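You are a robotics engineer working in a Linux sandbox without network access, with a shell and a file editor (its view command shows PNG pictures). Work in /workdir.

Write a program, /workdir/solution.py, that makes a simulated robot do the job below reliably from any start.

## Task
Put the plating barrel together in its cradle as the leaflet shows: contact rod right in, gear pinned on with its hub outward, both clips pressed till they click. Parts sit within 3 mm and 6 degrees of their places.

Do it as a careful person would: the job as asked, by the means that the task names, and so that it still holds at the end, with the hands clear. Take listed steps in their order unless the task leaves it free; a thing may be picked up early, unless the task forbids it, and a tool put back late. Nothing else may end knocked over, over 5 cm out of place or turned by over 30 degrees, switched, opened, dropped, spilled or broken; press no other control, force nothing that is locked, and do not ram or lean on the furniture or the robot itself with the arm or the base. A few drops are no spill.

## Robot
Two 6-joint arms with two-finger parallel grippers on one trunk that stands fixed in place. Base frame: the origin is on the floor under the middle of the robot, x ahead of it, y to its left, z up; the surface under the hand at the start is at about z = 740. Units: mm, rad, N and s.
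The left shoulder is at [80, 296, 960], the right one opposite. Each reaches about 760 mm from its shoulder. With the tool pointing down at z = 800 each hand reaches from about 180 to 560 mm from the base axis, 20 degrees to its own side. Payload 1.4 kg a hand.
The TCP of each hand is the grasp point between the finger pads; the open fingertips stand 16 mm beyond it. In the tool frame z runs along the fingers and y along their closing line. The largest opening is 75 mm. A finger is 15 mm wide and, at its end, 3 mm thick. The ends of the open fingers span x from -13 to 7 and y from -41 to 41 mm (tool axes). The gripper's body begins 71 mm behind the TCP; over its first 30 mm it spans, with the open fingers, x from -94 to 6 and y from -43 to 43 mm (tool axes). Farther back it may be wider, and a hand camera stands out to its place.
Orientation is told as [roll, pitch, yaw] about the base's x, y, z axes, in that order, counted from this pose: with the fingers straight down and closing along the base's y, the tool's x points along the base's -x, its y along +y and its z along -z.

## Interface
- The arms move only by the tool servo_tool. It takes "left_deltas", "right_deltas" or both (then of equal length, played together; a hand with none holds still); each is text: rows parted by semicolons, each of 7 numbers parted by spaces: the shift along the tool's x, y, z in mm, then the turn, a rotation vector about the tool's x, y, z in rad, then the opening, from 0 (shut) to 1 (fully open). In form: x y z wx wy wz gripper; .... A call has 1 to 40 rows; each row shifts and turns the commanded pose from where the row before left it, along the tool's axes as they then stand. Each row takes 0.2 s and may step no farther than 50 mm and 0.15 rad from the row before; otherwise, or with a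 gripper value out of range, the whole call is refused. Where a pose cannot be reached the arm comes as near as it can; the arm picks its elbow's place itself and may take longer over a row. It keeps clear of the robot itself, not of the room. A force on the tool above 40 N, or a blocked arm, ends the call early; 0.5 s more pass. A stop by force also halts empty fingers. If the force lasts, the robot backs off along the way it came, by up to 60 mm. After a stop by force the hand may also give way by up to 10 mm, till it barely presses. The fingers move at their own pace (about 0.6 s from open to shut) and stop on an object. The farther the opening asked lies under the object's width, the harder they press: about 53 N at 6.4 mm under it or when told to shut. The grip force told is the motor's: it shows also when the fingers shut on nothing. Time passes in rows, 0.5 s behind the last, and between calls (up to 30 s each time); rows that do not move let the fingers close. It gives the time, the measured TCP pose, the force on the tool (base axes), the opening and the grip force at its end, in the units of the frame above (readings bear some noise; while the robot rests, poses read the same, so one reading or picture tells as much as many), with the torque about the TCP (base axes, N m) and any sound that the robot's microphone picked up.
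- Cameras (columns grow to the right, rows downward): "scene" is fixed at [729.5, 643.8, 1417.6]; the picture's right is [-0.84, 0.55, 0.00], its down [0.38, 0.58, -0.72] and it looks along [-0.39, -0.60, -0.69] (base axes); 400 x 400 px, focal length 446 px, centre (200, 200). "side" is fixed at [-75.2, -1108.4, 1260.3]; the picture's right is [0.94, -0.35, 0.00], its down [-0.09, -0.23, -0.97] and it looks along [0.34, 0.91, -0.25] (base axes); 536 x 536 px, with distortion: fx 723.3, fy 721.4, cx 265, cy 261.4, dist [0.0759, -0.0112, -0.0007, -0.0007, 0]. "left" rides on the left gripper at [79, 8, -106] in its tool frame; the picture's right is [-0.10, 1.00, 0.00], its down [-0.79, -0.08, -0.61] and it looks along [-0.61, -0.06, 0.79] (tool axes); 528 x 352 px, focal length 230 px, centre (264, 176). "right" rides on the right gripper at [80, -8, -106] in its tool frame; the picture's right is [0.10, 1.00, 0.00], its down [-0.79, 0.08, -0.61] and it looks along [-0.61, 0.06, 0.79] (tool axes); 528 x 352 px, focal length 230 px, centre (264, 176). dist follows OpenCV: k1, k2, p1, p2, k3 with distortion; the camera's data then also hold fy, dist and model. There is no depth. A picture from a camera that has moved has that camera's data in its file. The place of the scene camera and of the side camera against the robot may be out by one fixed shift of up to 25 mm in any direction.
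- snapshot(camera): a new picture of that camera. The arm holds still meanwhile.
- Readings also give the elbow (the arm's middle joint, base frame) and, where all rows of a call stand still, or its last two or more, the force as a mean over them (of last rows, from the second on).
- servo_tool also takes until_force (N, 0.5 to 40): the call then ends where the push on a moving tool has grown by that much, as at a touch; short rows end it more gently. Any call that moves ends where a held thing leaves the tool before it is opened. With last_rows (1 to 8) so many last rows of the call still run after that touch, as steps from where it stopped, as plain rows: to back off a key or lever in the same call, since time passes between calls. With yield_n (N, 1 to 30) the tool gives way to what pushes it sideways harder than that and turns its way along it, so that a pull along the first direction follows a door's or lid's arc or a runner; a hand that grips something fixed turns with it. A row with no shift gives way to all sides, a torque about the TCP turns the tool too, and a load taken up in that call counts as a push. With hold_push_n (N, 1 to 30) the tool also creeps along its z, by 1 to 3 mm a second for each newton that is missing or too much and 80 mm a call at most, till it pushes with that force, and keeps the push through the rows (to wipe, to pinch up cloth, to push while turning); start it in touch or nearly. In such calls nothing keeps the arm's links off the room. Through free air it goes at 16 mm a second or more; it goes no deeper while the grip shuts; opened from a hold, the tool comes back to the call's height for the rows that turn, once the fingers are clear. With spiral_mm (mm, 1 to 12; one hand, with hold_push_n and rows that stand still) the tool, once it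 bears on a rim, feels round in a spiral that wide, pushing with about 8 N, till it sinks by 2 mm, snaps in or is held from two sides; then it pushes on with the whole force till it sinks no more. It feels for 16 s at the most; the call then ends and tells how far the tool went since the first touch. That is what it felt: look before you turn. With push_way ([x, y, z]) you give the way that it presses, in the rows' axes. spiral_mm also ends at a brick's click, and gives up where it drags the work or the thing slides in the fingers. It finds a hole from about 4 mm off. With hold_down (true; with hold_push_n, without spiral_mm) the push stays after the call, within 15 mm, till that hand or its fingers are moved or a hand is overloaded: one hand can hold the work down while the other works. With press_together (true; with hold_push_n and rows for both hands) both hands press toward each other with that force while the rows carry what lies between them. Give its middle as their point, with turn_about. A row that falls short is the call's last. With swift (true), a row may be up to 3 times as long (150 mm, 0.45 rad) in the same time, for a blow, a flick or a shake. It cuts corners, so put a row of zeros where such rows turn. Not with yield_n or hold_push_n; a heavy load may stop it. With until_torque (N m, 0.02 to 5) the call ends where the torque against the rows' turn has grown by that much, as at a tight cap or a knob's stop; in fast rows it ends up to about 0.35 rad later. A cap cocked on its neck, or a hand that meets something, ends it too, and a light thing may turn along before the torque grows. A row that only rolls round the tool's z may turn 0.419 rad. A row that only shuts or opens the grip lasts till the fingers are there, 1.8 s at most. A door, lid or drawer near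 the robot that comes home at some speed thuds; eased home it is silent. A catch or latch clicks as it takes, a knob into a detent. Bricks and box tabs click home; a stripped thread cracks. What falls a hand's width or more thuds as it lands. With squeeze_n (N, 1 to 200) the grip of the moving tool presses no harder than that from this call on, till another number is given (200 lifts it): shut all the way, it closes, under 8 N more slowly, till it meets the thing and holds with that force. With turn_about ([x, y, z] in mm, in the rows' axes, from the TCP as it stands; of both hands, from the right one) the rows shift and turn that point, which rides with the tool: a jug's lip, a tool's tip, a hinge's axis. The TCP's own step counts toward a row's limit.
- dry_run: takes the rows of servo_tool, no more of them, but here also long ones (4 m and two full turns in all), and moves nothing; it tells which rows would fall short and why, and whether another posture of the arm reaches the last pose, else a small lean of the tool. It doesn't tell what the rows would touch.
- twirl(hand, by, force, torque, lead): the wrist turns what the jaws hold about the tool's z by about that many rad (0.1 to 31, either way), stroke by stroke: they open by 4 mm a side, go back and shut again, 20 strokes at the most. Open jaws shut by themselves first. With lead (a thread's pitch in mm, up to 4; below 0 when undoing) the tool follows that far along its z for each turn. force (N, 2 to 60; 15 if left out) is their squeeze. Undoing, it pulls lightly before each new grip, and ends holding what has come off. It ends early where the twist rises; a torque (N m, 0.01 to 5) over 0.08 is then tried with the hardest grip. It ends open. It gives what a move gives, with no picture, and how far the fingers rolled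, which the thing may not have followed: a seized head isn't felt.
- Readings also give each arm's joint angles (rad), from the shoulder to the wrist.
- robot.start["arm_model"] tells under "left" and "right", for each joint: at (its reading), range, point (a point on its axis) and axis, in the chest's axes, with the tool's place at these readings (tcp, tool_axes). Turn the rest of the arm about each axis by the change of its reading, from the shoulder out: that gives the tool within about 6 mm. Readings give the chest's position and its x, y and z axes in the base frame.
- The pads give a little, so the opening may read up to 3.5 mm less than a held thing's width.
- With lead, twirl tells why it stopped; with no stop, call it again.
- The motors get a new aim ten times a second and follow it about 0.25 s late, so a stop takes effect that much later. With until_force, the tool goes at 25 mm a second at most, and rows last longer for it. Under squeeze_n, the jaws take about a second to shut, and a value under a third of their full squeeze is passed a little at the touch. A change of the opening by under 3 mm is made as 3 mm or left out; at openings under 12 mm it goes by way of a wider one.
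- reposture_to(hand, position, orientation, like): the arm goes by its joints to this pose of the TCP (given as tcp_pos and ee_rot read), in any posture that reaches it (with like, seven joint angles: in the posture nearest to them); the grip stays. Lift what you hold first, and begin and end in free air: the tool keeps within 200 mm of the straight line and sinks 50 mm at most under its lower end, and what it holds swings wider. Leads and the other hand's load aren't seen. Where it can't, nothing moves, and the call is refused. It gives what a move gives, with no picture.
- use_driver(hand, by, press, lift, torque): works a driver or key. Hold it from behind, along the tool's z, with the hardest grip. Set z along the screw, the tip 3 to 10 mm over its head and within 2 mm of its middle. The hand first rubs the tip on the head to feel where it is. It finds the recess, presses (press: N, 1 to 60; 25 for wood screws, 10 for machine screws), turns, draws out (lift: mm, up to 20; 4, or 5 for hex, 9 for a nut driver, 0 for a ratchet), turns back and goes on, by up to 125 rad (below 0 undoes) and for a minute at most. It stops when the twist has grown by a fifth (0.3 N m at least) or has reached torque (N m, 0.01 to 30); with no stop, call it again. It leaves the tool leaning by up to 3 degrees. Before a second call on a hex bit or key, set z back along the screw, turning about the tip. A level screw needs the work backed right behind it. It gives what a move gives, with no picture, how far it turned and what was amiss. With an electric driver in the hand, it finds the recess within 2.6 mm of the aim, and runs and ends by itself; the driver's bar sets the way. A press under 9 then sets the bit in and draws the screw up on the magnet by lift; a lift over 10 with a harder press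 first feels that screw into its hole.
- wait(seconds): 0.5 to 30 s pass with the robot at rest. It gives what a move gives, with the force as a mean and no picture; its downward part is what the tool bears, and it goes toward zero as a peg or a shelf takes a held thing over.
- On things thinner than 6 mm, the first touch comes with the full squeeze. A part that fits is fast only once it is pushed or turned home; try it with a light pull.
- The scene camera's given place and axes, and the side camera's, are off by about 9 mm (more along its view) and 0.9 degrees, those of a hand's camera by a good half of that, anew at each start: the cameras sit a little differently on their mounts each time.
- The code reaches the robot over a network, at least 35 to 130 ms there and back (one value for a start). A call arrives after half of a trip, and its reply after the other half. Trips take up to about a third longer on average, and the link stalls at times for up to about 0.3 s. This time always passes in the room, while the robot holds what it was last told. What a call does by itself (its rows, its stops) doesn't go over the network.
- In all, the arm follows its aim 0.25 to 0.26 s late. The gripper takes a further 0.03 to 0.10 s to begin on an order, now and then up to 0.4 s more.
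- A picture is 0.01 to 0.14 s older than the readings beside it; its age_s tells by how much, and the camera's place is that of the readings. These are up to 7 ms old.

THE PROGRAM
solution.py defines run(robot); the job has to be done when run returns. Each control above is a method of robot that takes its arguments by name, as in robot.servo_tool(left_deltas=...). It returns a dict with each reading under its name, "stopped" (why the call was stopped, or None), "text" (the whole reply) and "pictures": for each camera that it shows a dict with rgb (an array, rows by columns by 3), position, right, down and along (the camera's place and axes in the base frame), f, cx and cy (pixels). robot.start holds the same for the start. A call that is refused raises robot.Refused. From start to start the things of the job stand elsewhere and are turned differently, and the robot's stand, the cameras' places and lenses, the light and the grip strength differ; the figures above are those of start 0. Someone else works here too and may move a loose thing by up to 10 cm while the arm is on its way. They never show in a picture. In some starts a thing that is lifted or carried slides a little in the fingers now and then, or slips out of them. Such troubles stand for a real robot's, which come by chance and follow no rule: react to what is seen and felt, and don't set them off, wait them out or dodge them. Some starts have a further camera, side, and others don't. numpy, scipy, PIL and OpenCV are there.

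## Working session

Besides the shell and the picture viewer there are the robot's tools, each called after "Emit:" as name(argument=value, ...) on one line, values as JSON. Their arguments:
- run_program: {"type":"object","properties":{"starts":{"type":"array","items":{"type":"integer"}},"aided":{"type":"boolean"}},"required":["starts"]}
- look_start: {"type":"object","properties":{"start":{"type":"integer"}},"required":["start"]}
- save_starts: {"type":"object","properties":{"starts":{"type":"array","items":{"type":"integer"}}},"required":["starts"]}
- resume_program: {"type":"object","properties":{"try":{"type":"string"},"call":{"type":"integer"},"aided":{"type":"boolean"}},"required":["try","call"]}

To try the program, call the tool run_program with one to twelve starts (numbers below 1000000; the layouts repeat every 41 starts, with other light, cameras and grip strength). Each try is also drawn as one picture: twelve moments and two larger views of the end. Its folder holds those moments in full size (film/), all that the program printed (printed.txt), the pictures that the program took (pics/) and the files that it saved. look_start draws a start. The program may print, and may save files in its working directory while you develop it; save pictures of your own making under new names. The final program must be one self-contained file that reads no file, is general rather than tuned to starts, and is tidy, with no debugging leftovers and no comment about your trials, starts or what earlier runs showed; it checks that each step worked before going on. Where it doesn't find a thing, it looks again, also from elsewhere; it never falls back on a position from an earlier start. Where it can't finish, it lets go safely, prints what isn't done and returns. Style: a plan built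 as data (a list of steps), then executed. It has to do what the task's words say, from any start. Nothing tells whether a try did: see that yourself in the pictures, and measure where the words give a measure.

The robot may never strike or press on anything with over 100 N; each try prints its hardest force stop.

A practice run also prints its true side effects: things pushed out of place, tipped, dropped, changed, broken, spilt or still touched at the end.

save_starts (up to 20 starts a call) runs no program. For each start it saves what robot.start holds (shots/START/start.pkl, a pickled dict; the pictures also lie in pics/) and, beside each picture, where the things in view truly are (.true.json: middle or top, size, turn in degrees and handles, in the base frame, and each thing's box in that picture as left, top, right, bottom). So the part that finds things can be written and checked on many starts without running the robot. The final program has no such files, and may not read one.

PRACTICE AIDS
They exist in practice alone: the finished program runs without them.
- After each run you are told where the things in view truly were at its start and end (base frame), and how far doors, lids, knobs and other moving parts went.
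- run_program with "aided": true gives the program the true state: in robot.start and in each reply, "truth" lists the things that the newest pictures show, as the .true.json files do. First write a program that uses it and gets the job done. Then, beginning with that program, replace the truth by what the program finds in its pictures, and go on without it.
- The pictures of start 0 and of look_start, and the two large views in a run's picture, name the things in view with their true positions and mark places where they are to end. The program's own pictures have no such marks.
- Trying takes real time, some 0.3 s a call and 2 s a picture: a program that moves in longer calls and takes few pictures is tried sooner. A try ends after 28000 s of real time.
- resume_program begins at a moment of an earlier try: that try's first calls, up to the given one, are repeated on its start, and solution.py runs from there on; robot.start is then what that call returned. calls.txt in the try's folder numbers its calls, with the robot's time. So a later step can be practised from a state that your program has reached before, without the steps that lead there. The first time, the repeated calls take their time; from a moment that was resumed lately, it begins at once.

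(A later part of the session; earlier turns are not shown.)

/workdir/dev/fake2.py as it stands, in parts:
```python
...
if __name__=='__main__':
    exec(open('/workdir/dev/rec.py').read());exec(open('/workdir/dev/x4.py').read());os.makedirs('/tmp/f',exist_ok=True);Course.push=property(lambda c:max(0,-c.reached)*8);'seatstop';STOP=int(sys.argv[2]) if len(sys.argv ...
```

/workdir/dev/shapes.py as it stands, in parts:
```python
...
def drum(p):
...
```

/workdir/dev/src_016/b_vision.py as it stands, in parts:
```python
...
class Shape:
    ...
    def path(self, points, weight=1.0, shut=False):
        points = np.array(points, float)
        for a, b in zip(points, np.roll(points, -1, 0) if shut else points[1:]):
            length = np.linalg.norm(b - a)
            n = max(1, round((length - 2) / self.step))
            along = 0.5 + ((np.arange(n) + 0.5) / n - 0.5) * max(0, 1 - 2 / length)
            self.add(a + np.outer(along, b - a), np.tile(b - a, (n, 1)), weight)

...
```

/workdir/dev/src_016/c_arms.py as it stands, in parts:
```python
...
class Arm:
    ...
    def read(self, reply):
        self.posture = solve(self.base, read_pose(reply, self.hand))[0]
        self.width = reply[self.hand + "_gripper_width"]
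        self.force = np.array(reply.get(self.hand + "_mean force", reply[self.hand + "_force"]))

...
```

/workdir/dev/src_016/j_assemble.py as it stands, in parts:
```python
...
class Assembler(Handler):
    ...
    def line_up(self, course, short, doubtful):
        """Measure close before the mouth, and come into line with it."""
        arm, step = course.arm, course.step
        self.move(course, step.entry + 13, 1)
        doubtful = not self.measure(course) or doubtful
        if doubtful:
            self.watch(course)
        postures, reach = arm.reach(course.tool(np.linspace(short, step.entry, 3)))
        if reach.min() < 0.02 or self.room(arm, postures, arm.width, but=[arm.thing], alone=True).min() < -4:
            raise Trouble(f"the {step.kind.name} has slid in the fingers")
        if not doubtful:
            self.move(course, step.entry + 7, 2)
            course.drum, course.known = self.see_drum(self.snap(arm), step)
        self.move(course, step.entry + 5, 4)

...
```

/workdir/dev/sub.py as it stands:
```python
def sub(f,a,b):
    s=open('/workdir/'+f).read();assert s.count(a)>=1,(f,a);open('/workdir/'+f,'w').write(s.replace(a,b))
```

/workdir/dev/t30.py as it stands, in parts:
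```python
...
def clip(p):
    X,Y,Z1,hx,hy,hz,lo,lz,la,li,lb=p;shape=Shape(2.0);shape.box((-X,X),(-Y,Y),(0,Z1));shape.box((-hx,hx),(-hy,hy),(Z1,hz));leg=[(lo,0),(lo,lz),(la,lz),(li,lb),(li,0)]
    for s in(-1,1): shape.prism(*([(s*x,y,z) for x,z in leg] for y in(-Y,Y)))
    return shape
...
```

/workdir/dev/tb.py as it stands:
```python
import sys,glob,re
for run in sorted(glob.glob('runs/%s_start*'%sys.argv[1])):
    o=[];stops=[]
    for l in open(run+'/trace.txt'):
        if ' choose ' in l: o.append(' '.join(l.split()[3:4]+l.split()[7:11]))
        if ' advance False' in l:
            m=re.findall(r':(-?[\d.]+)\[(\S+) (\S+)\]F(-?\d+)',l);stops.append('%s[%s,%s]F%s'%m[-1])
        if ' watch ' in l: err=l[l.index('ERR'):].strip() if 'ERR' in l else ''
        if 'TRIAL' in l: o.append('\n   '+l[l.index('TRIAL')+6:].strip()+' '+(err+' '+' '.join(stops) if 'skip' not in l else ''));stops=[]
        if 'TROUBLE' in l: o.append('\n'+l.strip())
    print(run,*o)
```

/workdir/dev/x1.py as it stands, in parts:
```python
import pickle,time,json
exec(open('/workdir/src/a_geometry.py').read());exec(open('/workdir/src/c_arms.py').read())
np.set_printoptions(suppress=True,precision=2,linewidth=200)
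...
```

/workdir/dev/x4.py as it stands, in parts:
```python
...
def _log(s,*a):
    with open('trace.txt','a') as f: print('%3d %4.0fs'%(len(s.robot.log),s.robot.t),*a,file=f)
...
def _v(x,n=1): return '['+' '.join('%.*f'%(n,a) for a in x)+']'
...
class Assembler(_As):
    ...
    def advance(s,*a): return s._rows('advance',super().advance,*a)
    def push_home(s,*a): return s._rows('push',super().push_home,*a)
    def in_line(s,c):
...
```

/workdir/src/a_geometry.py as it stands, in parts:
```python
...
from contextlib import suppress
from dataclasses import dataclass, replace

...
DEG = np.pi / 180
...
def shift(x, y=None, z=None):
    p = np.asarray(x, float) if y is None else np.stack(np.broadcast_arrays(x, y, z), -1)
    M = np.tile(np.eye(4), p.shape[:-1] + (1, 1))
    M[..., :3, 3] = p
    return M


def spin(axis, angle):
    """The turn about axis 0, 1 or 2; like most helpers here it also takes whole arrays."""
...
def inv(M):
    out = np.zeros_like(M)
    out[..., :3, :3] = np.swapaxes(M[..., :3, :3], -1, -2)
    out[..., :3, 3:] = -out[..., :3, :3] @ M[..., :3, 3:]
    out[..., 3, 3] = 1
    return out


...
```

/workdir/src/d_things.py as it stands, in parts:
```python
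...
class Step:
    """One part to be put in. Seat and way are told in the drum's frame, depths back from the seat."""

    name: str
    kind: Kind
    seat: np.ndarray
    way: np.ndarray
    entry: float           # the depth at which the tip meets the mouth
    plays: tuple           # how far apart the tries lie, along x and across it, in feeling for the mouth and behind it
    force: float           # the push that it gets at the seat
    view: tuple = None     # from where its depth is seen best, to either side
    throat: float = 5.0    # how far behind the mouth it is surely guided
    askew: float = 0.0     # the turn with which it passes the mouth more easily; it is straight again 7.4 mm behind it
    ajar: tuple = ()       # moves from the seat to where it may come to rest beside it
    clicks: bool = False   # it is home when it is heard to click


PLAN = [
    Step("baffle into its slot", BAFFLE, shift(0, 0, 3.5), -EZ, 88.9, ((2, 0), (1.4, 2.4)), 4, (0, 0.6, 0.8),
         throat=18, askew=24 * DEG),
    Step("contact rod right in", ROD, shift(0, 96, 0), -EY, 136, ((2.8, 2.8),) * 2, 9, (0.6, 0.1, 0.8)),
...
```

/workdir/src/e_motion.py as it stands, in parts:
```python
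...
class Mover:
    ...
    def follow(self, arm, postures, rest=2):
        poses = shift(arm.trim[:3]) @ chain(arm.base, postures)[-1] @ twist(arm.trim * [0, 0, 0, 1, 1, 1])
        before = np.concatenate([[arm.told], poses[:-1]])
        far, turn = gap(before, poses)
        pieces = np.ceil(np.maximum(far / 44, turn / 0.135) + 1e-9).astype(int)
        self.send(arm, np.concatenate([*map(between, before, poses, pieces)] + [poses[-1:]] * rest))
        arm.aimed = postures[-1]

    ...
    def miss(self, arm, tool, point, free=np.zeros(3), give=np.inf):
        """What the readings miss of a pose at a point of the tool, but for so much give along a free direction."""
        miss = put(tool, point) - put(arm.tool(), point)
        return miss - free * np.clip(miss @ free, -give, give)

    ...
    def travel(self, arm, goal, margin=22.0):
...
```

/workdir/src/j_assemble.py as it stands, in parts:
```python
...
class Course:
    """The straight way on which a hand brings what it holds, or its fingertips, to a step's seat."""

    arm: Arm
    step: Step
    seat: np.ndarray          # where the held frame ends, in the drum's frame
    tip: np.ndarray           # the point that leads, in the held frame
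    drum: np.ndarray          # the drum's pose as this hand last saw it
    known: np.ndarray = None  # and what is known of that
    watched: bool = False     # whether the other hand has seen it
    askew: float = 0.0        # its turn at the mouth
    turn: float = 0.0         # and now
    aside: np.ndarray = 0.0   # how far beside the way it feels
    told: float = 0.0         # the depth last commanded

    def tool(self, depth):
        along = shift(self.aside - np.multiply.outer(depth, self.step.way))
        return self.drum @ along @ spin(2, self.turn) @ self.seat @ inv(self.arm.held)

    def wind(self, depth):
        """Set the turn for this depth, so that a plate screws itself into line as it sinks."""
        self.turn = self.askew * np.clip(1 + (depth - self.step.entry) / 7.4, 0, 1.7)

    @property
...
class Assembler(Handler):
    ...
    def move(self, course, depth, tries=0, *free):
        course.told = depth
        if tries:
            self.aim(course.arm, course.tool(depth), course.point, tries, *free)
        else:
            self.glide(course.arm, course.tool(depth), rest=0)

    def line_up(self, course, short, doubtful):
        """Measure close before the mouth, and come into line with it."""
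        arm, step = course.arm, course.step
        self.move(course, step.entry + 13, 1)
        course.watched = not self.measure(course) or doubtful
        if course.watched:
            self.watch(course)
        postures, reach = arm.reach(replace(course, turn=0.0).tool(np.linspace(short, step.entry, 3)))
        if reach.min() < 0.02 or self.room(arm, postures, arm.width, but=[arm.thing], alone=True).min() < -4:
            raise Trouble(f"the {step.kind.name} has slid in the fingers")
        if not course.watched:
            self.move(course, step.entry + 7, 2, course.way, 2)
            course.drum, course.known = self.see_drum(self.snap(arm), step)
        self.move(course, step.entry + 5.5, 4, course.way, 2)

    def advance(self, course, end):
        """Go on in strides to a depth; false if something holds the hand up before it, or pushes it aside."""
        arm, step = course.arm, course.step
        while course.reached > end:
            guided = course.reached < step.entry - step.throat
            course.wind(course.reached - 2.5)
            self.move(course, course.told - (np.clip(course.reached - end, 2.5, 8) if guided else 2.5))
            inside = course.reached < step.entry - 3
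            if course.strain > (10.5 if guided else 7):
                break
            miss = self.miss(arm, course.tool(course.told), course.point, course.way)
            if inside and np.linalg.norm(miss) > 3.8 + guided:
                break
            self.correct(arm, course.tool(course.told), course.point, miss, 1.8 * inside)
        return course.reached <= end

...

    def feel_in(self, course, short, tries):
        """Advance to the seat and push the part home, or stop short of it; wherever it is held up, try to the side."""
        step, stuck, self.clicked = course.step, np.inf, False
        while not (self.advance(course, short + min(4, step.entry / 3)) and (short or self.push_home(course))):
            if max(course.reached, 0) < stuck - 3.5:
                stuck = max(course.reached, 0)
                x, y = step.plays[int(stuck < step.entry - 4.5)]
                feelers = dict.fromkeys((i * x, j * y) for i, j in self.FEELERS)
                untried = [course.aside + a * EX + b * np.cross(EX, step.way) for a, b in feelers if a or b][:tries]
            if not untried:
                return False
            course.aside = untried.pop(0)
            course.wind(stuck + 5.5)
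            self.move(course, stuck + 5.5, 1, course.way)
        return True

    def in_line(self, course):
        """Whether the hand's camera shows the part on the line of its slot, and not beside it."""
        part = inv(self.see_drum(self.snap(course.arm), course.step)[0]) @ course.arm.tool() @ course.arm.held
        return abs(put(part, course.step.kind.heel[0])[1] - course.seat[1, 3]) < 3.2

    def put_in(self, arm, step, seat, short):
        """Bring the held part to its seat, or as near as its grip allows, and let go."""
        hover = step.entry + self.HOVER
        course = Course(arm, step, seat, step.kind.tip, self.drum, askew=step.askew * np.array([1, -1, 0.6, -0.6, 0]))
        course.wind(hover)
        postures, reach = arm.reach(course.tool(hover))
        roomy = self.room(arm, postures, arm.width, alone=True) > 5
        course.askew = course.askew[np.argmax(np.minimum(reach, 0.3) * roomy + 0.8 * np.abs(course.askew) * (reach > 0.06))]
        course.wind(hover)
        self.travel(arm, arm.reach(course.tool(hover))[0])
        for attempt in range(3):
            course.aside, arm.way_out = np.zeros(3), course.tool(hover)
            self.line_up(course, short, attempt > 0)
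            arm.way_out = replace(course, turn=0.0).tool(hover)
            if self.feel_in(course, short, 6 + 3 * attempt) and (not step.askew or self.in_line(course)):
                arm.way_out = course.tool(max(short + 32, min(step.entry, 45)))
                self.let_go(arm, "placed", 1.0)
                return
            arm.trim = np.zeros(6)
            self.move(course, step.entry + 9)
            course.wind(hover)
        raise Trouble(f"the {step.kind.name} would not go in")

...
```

View /workdir/v/m.png

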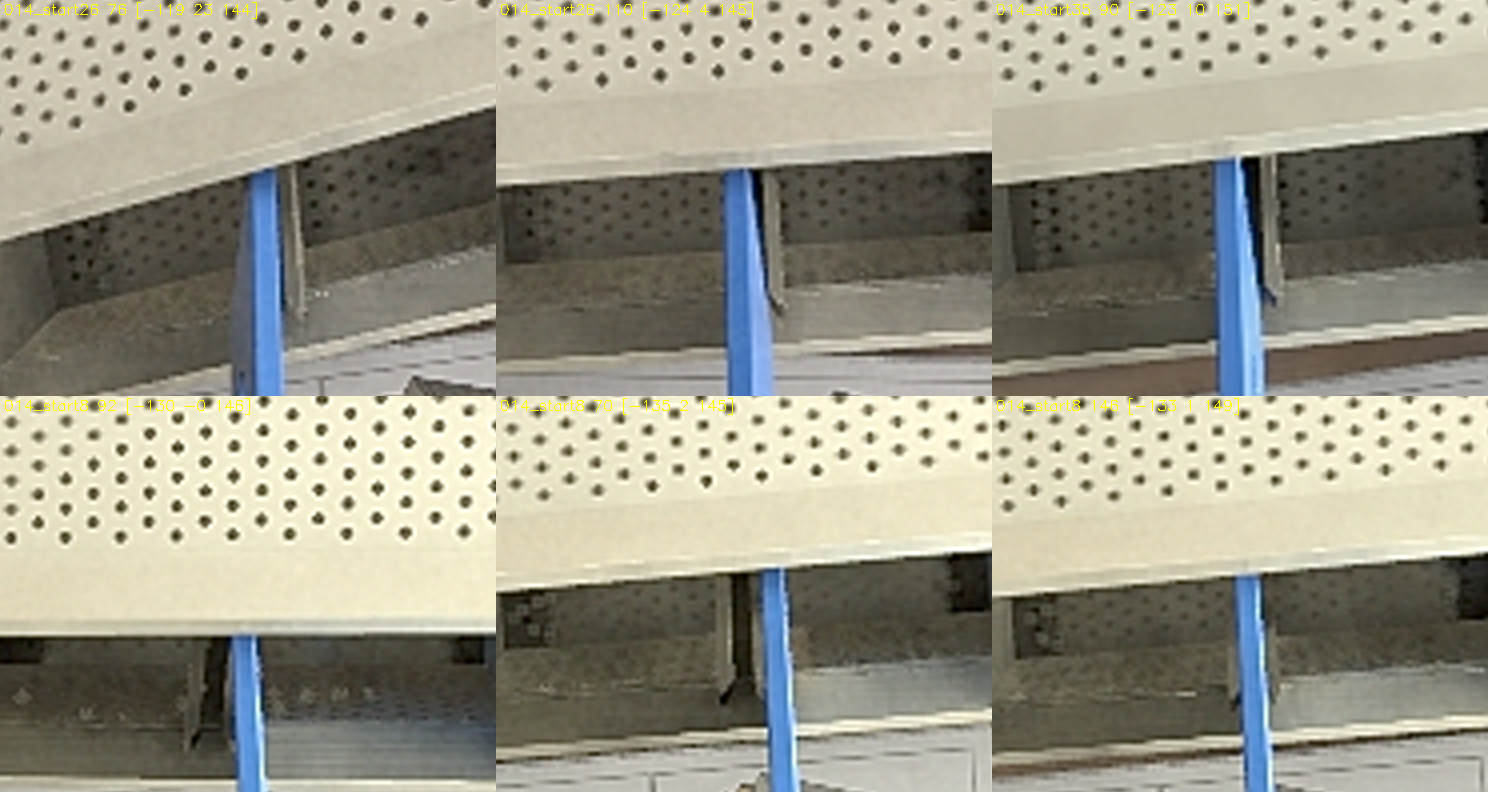

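```bash
cd /workdir && export OMP_NUM_THREADS=1 && python - <<'E'
import sys;sys.path.insert(0,'dev')
from sub import sub
J='src/j_assemble.py'
sub(J,'''    askew: float = 0.0        # its turn at the mouth
    turn: float = 0.0         # and now
''','')
sub(J,'''        along = shift(self.aside - np.multiply.outer(depth, self.step.way))
        return self.drum @ along @ spin(2, self.turn) @ self.seat @ inv(self.arm.held)

    def wind(self, depth):
        """Set the turn for this depth, so that a plate screws itself into line as it sinks."""
        self.turn = self.askew * np.clip(1 + (depth - self.step.entry) / 7.4, 0, 1.7)
''','''        return self.drum @ shift(self.aside - np.multiply.outer(depth, self.step.way)) @ self.seat @ inv(self.arm.held)
''')
sub(J,'replace(course, turn=0.0).tool(np','course.tool(np')
sub('src/a_geometry.py','import dataclass, replace','import dataclass')
sub(J,'''            course.wind(course.reached - 2.5)
''','')
sub(J,'''            course.wind(stuck + 5.5)
''','')
s=open(J).read();a=s.index('        hover = step.entry + self.HOVER\n        course = Course(arm, step, seat');b=s.index('                arm.way_out = course.tool(max(short')
s=s[:a]+'''        course, hover = Course(arm, step, seat, step.kind.tip, self.drum), step.entry + self.HOVER
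        self.travel(arm, arm.reach(course.tool(hover))[0])
        for attempt in range(3):
            course.aside, arm.way_out = np.zeros(3), course.tool(hover)
            self.line_up(course, short, attempt > 0)
            if self.feel_in(course, short, 6 + 3 * attempt) and (not step.slotted or self.in_line(course)):
'''+s[b:]
s=s.replace('''            course.wind(hover)
''','')
s=s.replace('''    def feel_in(''','''    def rub(self, course):
        """Rub a plate that is held up to and fro along its slot; true if it then sinks."""
        before, swing = course.reached, np.outer(np.sin(np.arange(1, 13) * np.pi / 6), course.drum[:3, 0])
        for reach in (3, 4.5, -6):
            self.follow(course.arm, course.arm.reach(shift(reach * swing) @ course.tool(course.told))[0], rest=0)
            if course.reached < before - 2:
                return True
        return False

    def feel_in(''')
s=s.replace('''            if max(course.reached, 0) < stuck - 3.5:
''','''            if step.slotted and self.rub(course):
                continue
            if max(course.reached, 0) < stuck - 3.5:
''')
open(J,'w').write(s)
sub('src/d_things.py','''    askew: float = 0.0     # the turn with which it passes the mouth more easily; it is straight again 7.4 mm behind it
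''','''    slotted: bool = False  # it runs in a narrow slot, and could also go down beside it
''')
sub('src/d_things.py','askew=24 * DEG','slotted=True')
sub('src/d_things.py','((2, 0), (1.4, 2.4))','((1.5, 0), (1.4, 2.4))')
sub('dev/x4.py','''    def push_home(s,*a)''','''    def rub(s,c):
        n=len(s.robot.log);b=c.reached;r=super().rub(c);_log(s,' rub',r,'x%d'%(len(s.robot.log)-n),'%.1f -> %.1f'%(b,c.reached),'F%.0f'%c.push,_v(-s.miss(c.arm,c.tool(c.told),c.point)[:2]));return r
    def push_home(s,*a)''')
E
cat > dev/x5.py <<'E'
# development only: repeated baffle insertions
_A5=Assembler
class Assembler(_A5):
    def put_in(s,arm,step,seat,short):
        hover=step.entry+s.HOVER
        for trial in range(6):
            c=Course(arm,step,seat,step.kind.tip,s.drum,aside=np.zeros(3))
            s.travel(arm,arm.reach(c.tool(hover))[0]);arm.way_out=c.tool(hover);s.line_up(c,short,True);n=len(s.robot.log)
            r=s.feel_in(c,60,6);m=len(s.robot.log)-n;r=r and s.in_line(c)
            _log(s,'TRIAL',r,m,'calls')
            arm.trim=np.zeros(6);s.move(c,step.entry+9);s.move(c,hover)
        super().put_in(arm,step,seat,short)
STOP=1
E
sed -i "s/        if ' watch ' in l/        if ' rub ' in l: stops.append('RUB'+l.split()[3][0]+l.split()[4][1])\n&/" dev/tb.py; bash dev/mk.sh dev/x4.py dev/x5.py
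```

```text
(no output)
```

Emit:
run_program(starts=[7,10,25,2,14], aided=true)

```text
start 7: the program ran to its end; ended at 545 s after 270 calls; force stops 0; side effects: none; picture: runs/018_start7/film.png
truly, at the start (base frame, mm): baffle plate middle [325.0, 130.0, 785.0], turned -90.0 degrees; contact rod middle [545.0, 173.0, 755.0], turned 90.0 degrees; drive gear middle [340.0, -214.0, 749.0], turned -165.0 degrees; lock pin middle [526.0, -155.0, 746.0], turned -10.0 degrees; barrel door middle [322.0, -34.0, 753.0], turned -74.0 degrees; door clip middle [445.0, -187.0, 755.0], turned -93.0 degrees; door clip middle [354.0, -301.0, 755.0], turned 2.0 degrees; barrel drum middle [445.0, -13.0, 814.0], turned -90.0 degrees
truly, at the end (base frame, mm): baffle plate middle [446.0, -1.0, 812.0], turned -96.0 degrees; contact rod middle [545.0, 173.0, 755.0], turned 90.0 degrees; drive gear middle [340.0, -214.0, 749.0], turned -165.0 degrees; lock pin middle [526.0, -155.0, 746.0], turned -10.0 degrees; barrel door middle [322.0, -34.0, 753.0], turned -74.0 degrees; door clip middle [445.0, -187.0, 755.0], turned -93.0 degrees; door clip middle [354.0, -301.0, 755.0], turned 2.0 degrees
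stop
Not done: contact rod right in; gear onto the shaft, hub outward; pin through the shaft; door onto the collar; clip at the gear's end; clip at the rod's end
t 546 cpu 73 MB 353

start 10: the program ran to its end; ended at 558 s after 282 calls; force stops 0; side effects: none; picture: runs/018_start10/film.png
truly, at the start (base frame, mm): baffle plate middle [425.0, 230.0, 785.0], turned -90.0 degrees; contact rod middle [645.0, 274.0, 755.0], turned 90.0 degrees; drive gear middle [416.0, -45.0, 749.0], turned -67.0 degrees; lock pin middle [639.0, 1.0, 746.0], turned -96.0 degrees; barrel door middle [427.0, 114.0, 753.0], turned -73.0 degrees; door clip middle [521.0, -63.0, 755.0], turned -110.0 degrees; door clip middle [554.0, -216.0, 755.0], turned -25.0 degrees; barrel drum middle [545.0, 87.0, 814.0], turned -90.0 degrees
truly, at the end (base frame, mm): baffle plate middle [546.0, 99.0, 812.0], turned 173.0 degrees; contact rod middle [645.0, 274.0, 755.0], turned 90.0 degrees; drive gear middle [416.0, -45.0, 749.0], turned -67.0 degrees; lock pin middle [639.0, 1.0, 746.0], turned -96.0 degrees; barrel door middle [427.0, 114.0, 753.0], turned -73.0 degrees; door clip middle [521.0, -63.0, 755.0], turned -110.0 degrees; door clip middle [554.0, -216.0, 755.0], turned -25.0 degrees
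stop
Not done: contact rod right in; gear onto the shaft, hub outward; pin through the shaft; door onto the collar; clip at the gear's end; clip at the rod's end
t 558 cpu 55 MB 359

start 25: the program ran to its end; ended at 529 s after 277 calls; force stops 0; side effects: none; picture: runs/018_start25/film.png
truly, at the start (base frame, mm): baffle plate middle [425.0, 130.0, 785.0], turned -90.0 degrees; contact rod middle [645.0, 174.0, 755.0], turned 90.0 degrees; drive gear middle [431.0, -176.0, 749.0], turned 58.0 degrees; lock pin middle [634.0, -87.0, 746.0], turned 177.0 degrees; barrel door middle [415.0, 3.0, 753.0], turned -72.0 degrees; door clip middle [535.0, -217.0, 755.0], turned -148.0 degrees; door clip middle [519.0, -288.0, 755.0], turned 140.0 degrees
truly, at the end (base frame, mm): baffle plate middle [546.0, -1.0, 812.0], turned 95.0 degrees; contact rod middle [645.0, 174.0, 755.0], turned 90.0 degrees; drive gear middle [431.0, -176.0, 749.0], turned 58.0 degrees; lock pin middle [634.0, -87.0, 746.0], turned 177.0 degrees; barrel door middle [415.0, 3.0, 753.0], turned -72.0 degrees; door clip middle [535.0, -217.0, 755.0], turned -148.0 degrees; door clip middle [519.0, -288.0, 755.0], turned 140.0 degrees
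stop
Not done: contact rod right in; gear onto the shaft, hub outward; pin through the shaft; door onto the collar; clip at the gear's end; clip at the rod's end
t 529 cpu 65 MB 363

start 2: the program ran to its end; ended at 679 s after 355 calls; force stops 0; side effects: none; picture: runs/018_start2/film.png
truly, at the start (base frame, mm): baffle plate middle [325.0, 130.0, 785.0], turned -90.0 degrees; contact rod middle [545.0, 174.0, 755.0], turned 90.0 degrees; drive gear middle [295.0, -168.0, 749.0], turned 33.0 degrees; lock pin middle [381.0, -192.0, 746.0], turned 85.0 degrees; barrel door middle [294.0, -33.0, 753.0], turned 99.0 degrees; door clip middle [447.0, -178.0, 755.0], turned -149.0 degrees; door clip middle [450.0, -304.0, 755.0], turned -67.0 degrees; barrel drum middle [445.0, -13.0, 814.0], turned -90.0 degrees
truly, at the end (base frame, mm): baffle plate middle [446.0, 1.0, 812.0], turned 96.0 degrees; contact rod middle [545.0, 174.0, 755.0], turned 90.0 degrees; drive gear middle [295.0, -168.0, 749.0], turned 33.0 degrees; lock pin middle [381.0, -192.0, 746.0], turned 85.0 degrees; barrel door middle [294.0, -33.0, 753.0], turned 99.0 degrees; door clip middle [447.0, -178.0, 755.0], turned -149.0 degrees; door clip middle [450.0, -304.0, 755.0], turned -67.0 degrees
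stop
Not done: contact rod right in; gear onto the shaft, hub outward; pin through the shaft; door onto the collar; clip at the gear's end; clip at the rod's end
t 679 cpu 58 MB 339

start 14: the program ran to its end; ended at 595 s after 305 calls; force stops 0; side effects: none; picture: runs/018_start14/film.png
truly, at the start (base frame, mm): baffle plate middle [375.0, 80.0, 785.0], turned -90.0 degrees; contact rod middle [595.0, 124.0, 755.0], turned 90.0 degrees; drive gear middle [445.0, -182.0, 749.0], turned 95.0 degrees; lock pin middle [598.0, -129.0, 746.0], turned 179.0 degrees; barrel door middle [506.0, 151.0, 753.0], turned 75.0 degrees; door clip middle [388.0, -262.0, 755.0], turned -70.0 degrees; door clip middle [457.0, -319.0, 755.0], turned -56.0 degrees; barrel drum middle [495.0, -63.0, 814.0], turned -90.0 degrees
truly, at the end (base frame, mm): baffle plate middle [495.0, -50.0, 812.0], turned 39.0 degrees; contact rod middle [595.0, 124.0, 755.0], turned 90.0 degrees; drive gear middle [445.0, -182.0, 749.0], turned 95.0 degrees; lock pin middle [598.0, -129.0, 746.0], turned 179.0 degrees; barrel door middle [506.0, 151.0, 753.0], turned 75.0 degrees; door clip middle [388.0, -262.0, 755.0], turned -70.0 degrees; door clip middle [457.0, -319.0, 755.0], turned -56.0 degrees
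stop
Not done: contact rod right in; gear onto the shaft, hub outward; pin through the shaft; door onto the collar; clip at the gear's end; clip at the rod's end
t 595 cpu 53 MB 361
```

```bash
cd /workdir && python dev/tb.py 018 | cut -c1-280
```

```text
runs/018_start10 left width 4 lean 36 
   True 30 calls ERR [0.2 -0.5 0.0] 73.0[2.5,0.3]F9 RUBF3 73.4[2.3,1.2]F7 RUBF3 
   True 12 calls ERR [0.4 -0.4 -0.3]  
   True 13 calls ERR [0.3 0.6 0.5]  
   True 13 calls ERR [0.3 -0.6 -0.2] 72.6[0.1,-0.2]F11 RUBT1 
   True 12 calls ERR [0.1 -0.6 -0.3]  
   True 13 calls ERR [-0.4 0.0 0.1] 73.5[0.1,-0.4]F10 RUBT2
runs/018_start14 right width 4 lean 24 
   True 50 calls ERR [0.4 -1.2 -0.7] 87.6[-1.1,-0.3]F7 RUBF3 87.4[1.9,-0.8]F6 RUBF3 86.7[-0.3,-0.2]F10 RUBT1 82.2[3.6,1.8]F2 RUBF3 80.9[1.3,1.4]F6 RUBF3 
   True 15 calls ERR [0.0 0.6 0.3] 75.0[3.9,0.8]F6 RUBT3 
   True 14 calls ERR [0.1 -0.9 -0.7] 88.6[-0.5,0.1]F8 RUBT1 
   True 13 calls ERR [0.3 0.4 -0.4] 88.1[-0.7,-0.2]F9 RUBT1 
   True 12 calls ERR [0.5 -0.1 -0.3]  
   True 14 calls ERR [0.6 -0.6 0.7] 89.0[-0.5,0.5]F8 RUBT2
runs/018_start2 right width 4 lean 24 
   True 11 calls ERR [1.0 -0.3 -0.1]  
   True 12 calls ERR [0.6 -1.1 0.1]  
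   True 62 calls ERR [0.3 -1.0 -0.1] 87.3[0.1,0.0]F6 RUBF3 86.4[-1.0,-0.1]F7 RUBF3 88.0[-1.1,-2.7]F7 RUBF3 87.0[-1.6,-0.6]F8 RUBF3 87.7[0.2,0.1]F8 RUBT2 80.6[1.3,1.2]F9 RUBF3 86.7[0.2,0.2]F11 RUBT1 
   True 36 calls ERR [0.2 -0.8 0.2] 88.4[1.2,1.5]F7 RUBF3 75.8[-1.1,-0.7]F5 RUBF3 75.9[-1.6,-0.9]F5 RUBF3 
   True 20 calls ERR [1.0 -0.7 -0.6] 88.9[1.1,0.0]F5 RUBF3 
   True 11 calls ERR [-0.3 -1.1 0.1] 
runs/018_start25 left width 4 lean 42 
   True 13 calls ERR [0.4 0.2 0.2]  
   True 13 calls ERR [0.2 -0.2 -0.1]  
   True 11 calls ERR [0.6 -0.1 -0.9]  
   True 12 calls ERR [-0.5 -0.1 0.7]  
   True 12 calls ERR [0.0 -0.6 0.7]  
   True 32 calls ERR [-0.2 -0.9 0.1] 74.8[-0.0,0.1]F6 RUBF3 74.8[0.4,0.4]F5 RUBF3
runs/018_start7 left width 4 lean 24 
   True 13 calls ERR [-0.0 -0.1 0.1] 73.6[1.6,-0.1]F8 RUBT1 
   True 12 calls ERR [-0.1 -0.3 0.4]  
   True 13 calls ERR [-0.3 -0.3 -0.1] 89.0[-0.8,-0.3]F8 RUBT1 
   True 13 calls ERR [-0.1 -0.4 0.1] 89.0[-1.1,-0.5]F9 RUBT1 75.5[0.5,-0.9]F8 RUBT1 
   True 12 calls ERR [-0.6 0.2 0.6]  
   True 11 calls ERR [-0.2 0.2 0.7] 
```

```bash
cd /workdir; grep -v "drum 0\.\|move 102\|move 115" runs/018_start2/trace.txt | awk '/TRIAL/{k++} k>=2&&k<5' | cut -c1-200 | head -60
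```

```text
108  256s TRIAL True 12 calls
109  258s   move 98:100.0[3.0 2.2]F-1 x1 aside [0.0 0.0 0.0] trim [0.0 0.0 0.0]
114  263s  measured False ERR [0.9 -0.6 0.1]
120  291s  watch 0.72/104[-0.2 0.9 0.3] 0.74/84[-0.7 0.2 0.7] tip [0.2 0.9 0.8] turn [0.5 0.2 0.1] ERR [0.3 -1.0 -0.1]
123  294s   move 94:95.3[0.3 -0.2]F1 x3 aside [0.0 0.0 0.0] trim [1.9 1.4 -0.1]
127  298s  advance False 92:92.5[-0.1 -0.5]F2 89:90.2[-0.7 -0.0]F2 87:88.0[-0.0 0.3]F3 84:87.3[0.1 0.0]F6
130  308s  rub False x3 87.3 -> 87.3 F4 [9.5 4.1]
132  310s   move 93:93.9[3.1 0.7]F1 x2 aside [1.5 0.0 0.0] trim [-1.4 0.7 -0.1]
137  315s  advance False 90:91.3[1.1 -0.8]F-2 88:88.9[-0.8 -2.1]F1 85:87.9[-1.4 -0.4]F-1 83:87.0[-0.8 -0.7]F4 80:86.4[-1.0 -0.1]F7
140  324s  rub False x3 86.4 -> 86.5 F9 [5.9 4.0]
142  327s   move 93:92.0[-0.9 -1.4]F1 x2 aside [-1.5 0.0 0.0] trim [-1.7 1.8 -0.1]
145  330s  advance False 90:89.4[-2.9 -2.6]F1 88:88.4[-2.3 -2.5]F5 85:88.0[-1.1 -2.7]F7
148  339s  rub False x3 88.0 -> 87.8 F3 [7.5 7.4]
150  342s   move 93:92.8[0.5 2.6]F-0 x2 aside [3.0 0.0 0.0] trim [-1.5 1.2 -0.0]
154  346s  advance False 90:90.4[-1.0 0.8]F2 88:88.1[-1.8 -0.4]F2 85:87.7[-1.4 -0.9]F4 83:87.0[-1.6 -0.6]F8
157  355s  rub False x3 87.0 -> 87.3 F5 [7.1 5.0]
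159  358s   move 93:92.2[1.5 -0.1]F1 x2 aside [-3.0 0.0 0.0] trim [-1.0 1.2 -0.0]
163  362s  advance False 90:89.6[-2.3 -2.6]F1 88:89.6[-0.9 -1.4]F-1 85:89.4[0.9 -0.1]F3 83:87.7[0.2 0.1]F8
165  368s  rub True x2 87.7 -> 85.7 F-2 [2.2 3.3]
168  371s  advance False 80:83.7[1.7 2.4]F1 78:81.1[1.4 1.3]F4 75:80.6[1.3 1.2]F9
171  380s  rub False x3 80.6 -> 80.7 F8 [2.0 2.9]
173  383s   move 86:88.9[0.8 1.6]F-0 x2 aside [-1.6 0.0 0.0] trim [-1.0 0.7 -0.0]
176  386s  advance False 84:88.1[0.1 1.4]F2 81:87.1[0.1 0.4]F1 79:86.7[0.2 0.2]F11
177  389s  rub True x1 86.7 -> 83.0 F-2 [0.7 -0.4]
185  397s  advance True 76:81.5[-0.0 -0.9]F1 74:78.1[-0.7 -1.0]F-0 71:77.1[-0.7 -1.4]F1 69:74.9[-0.8 -1.3]F2 66:71.7[-0.4 -1.5]F2 64:68.4[-0.4 -1.2]F0 59:64.4[-0.2 -2.0]F1 57:62.4[-0.1 -1.9]F2
186  397s  in line True [0.3 0.0 109.0]
186  397s TRIAL True 62 calls
187  399s   move 98:101.0[2.5 -0.2]F-2 x1 aside [-1.6 0.0 0.0] trim [0.0 0.0 0.0]
192  405s  measured False ERR [0.9 -0.5 0.5]
197  422s  watch 0.73/97[-0.0 1.0 0.2] 0.89/98[-0.8 0.6 0.0] tip [-0.6 -0.6 -1.3] turn [-0.4 -0.0 -0.2] ERR [0.2 -0.8 0.2]
200  426s   move 94:96.5[-0.4 -0.3]F-1 x3 aside [0.0 0.0 0.0] trim [0.0 3.8 -2.5]
204  430s  advance False 92:93.8[-0.2 -1.1]F0 89:88.9[-2.1 -1.7]F5 87:89.2[1.6 0.7]F-1 84:88.4[1.2 1.5]F7
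207  439s  rub False x3 88.4 -> 88.3 F6 [6.7 5.7]
209  441s   move 94:94.6[1.7 1.8]F-1 x2 aside [1.5 0.0 0.0] trim [-1.6 2.6 -2.5]
217  450s  advance False 91:93.7[0.5 0.9]F1 89:89.4[-3.1 -2.8]F5 86:88.8[-0.8 -0.7]F1 84:84.5[-0.9 -0.9]F-0 81:81.3[-0.5 -1.0]F1 79:78.7[-0.8 -0.6]F2 76:76.4[-1.0 -0.7]F2 74:75.8[-1.1 -0.7]F5
220  459s  rub False x3 75.8 -> 75.7 F6 [-1.5 0.7]
222  461s   move 81:82.8[-1.2 0.4]F-2 x2 aside [2.9 0.0 0.0] trim [1.7 3.7 -2.5]
225  464s  advance False 79:80.9[-1.6 -0.1]F2 76:79.6[-1.2 -0.7]F1 74:75.9[-1.6 -0.9]F5
228  473s  rub False x3 75.9 -> 75.8 F6 [-2.1 -0.2]
230  476s   move 81:80.1[-1.0 -0.4]F1 x2 aside [0.1 0.0 0.0] trim [1.3 3.2 -2.5]
236  482s  advance True 79:79.0[-0.4 0.1]F2 76:76.0[-0.7 -0.2]F1 74:74.3[-0.6 -0.5]F1 71:71.8[-0.5 -0.3]F1 69:69.7[-0.5 -0.6]F2 63:63.8[-0.8 -0.8]F1
237  482s  in line True [1.0 -0.2 107.0]
237  482s TRIAL True 36 calls
238  484s   move 98:99.6[1.1 -0.6]F-3 x1 aside [0.1 0.0 0.0] trim [0.0 0.0 0.0]
243  490s  measured False ERR [0.4 -0.0 -0.7]
248  505s  watch 0.63/90[-0.1 1.0 0.1] 0.86/98[-0.7 0.7 0.3] tip [0.8 0.4 0.1] turn [0.0 -0.3 0.1] ERR [1.0 -0.7 -0.6]
250  507s   move 94:93.2[-0.3 -0.3]F1 x2 aside [0.0 0.0 0.0] trim [1.8 3.4 -3.5]
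253  510s  advance False 92:89.7[-0.9 -0.7]F2 89:89.8[0.2 0.3]F1 87:88.9[1.1 0.0]F5
256  520s  rub False x3 88.9 -> 88.9 F3 [9.2 3.0]
258  522s   move 94:95.2[2.5 0.0]F-2 x2 aside [1.5 0.0 0.0] trim [-1.8 2.8 -3.6]
270  535s  advance True 92:92.3[0.1 -2.3]F1 89:87.8[-1.5 -2.0]F1 87:87.6[-0.8 -0.0]F0 84:85.7[-0.7 0.2]F1 82:83.5[-0.9 0.7]F2 79:80.2[-1.1 -0.1]F1 77:77.4[-2.0 -0.6]F2 74:75.4[-1.6 -0.8]F1 72:73.0[-1.
271  535s  in line True [0.8 0.7 107.3]
```

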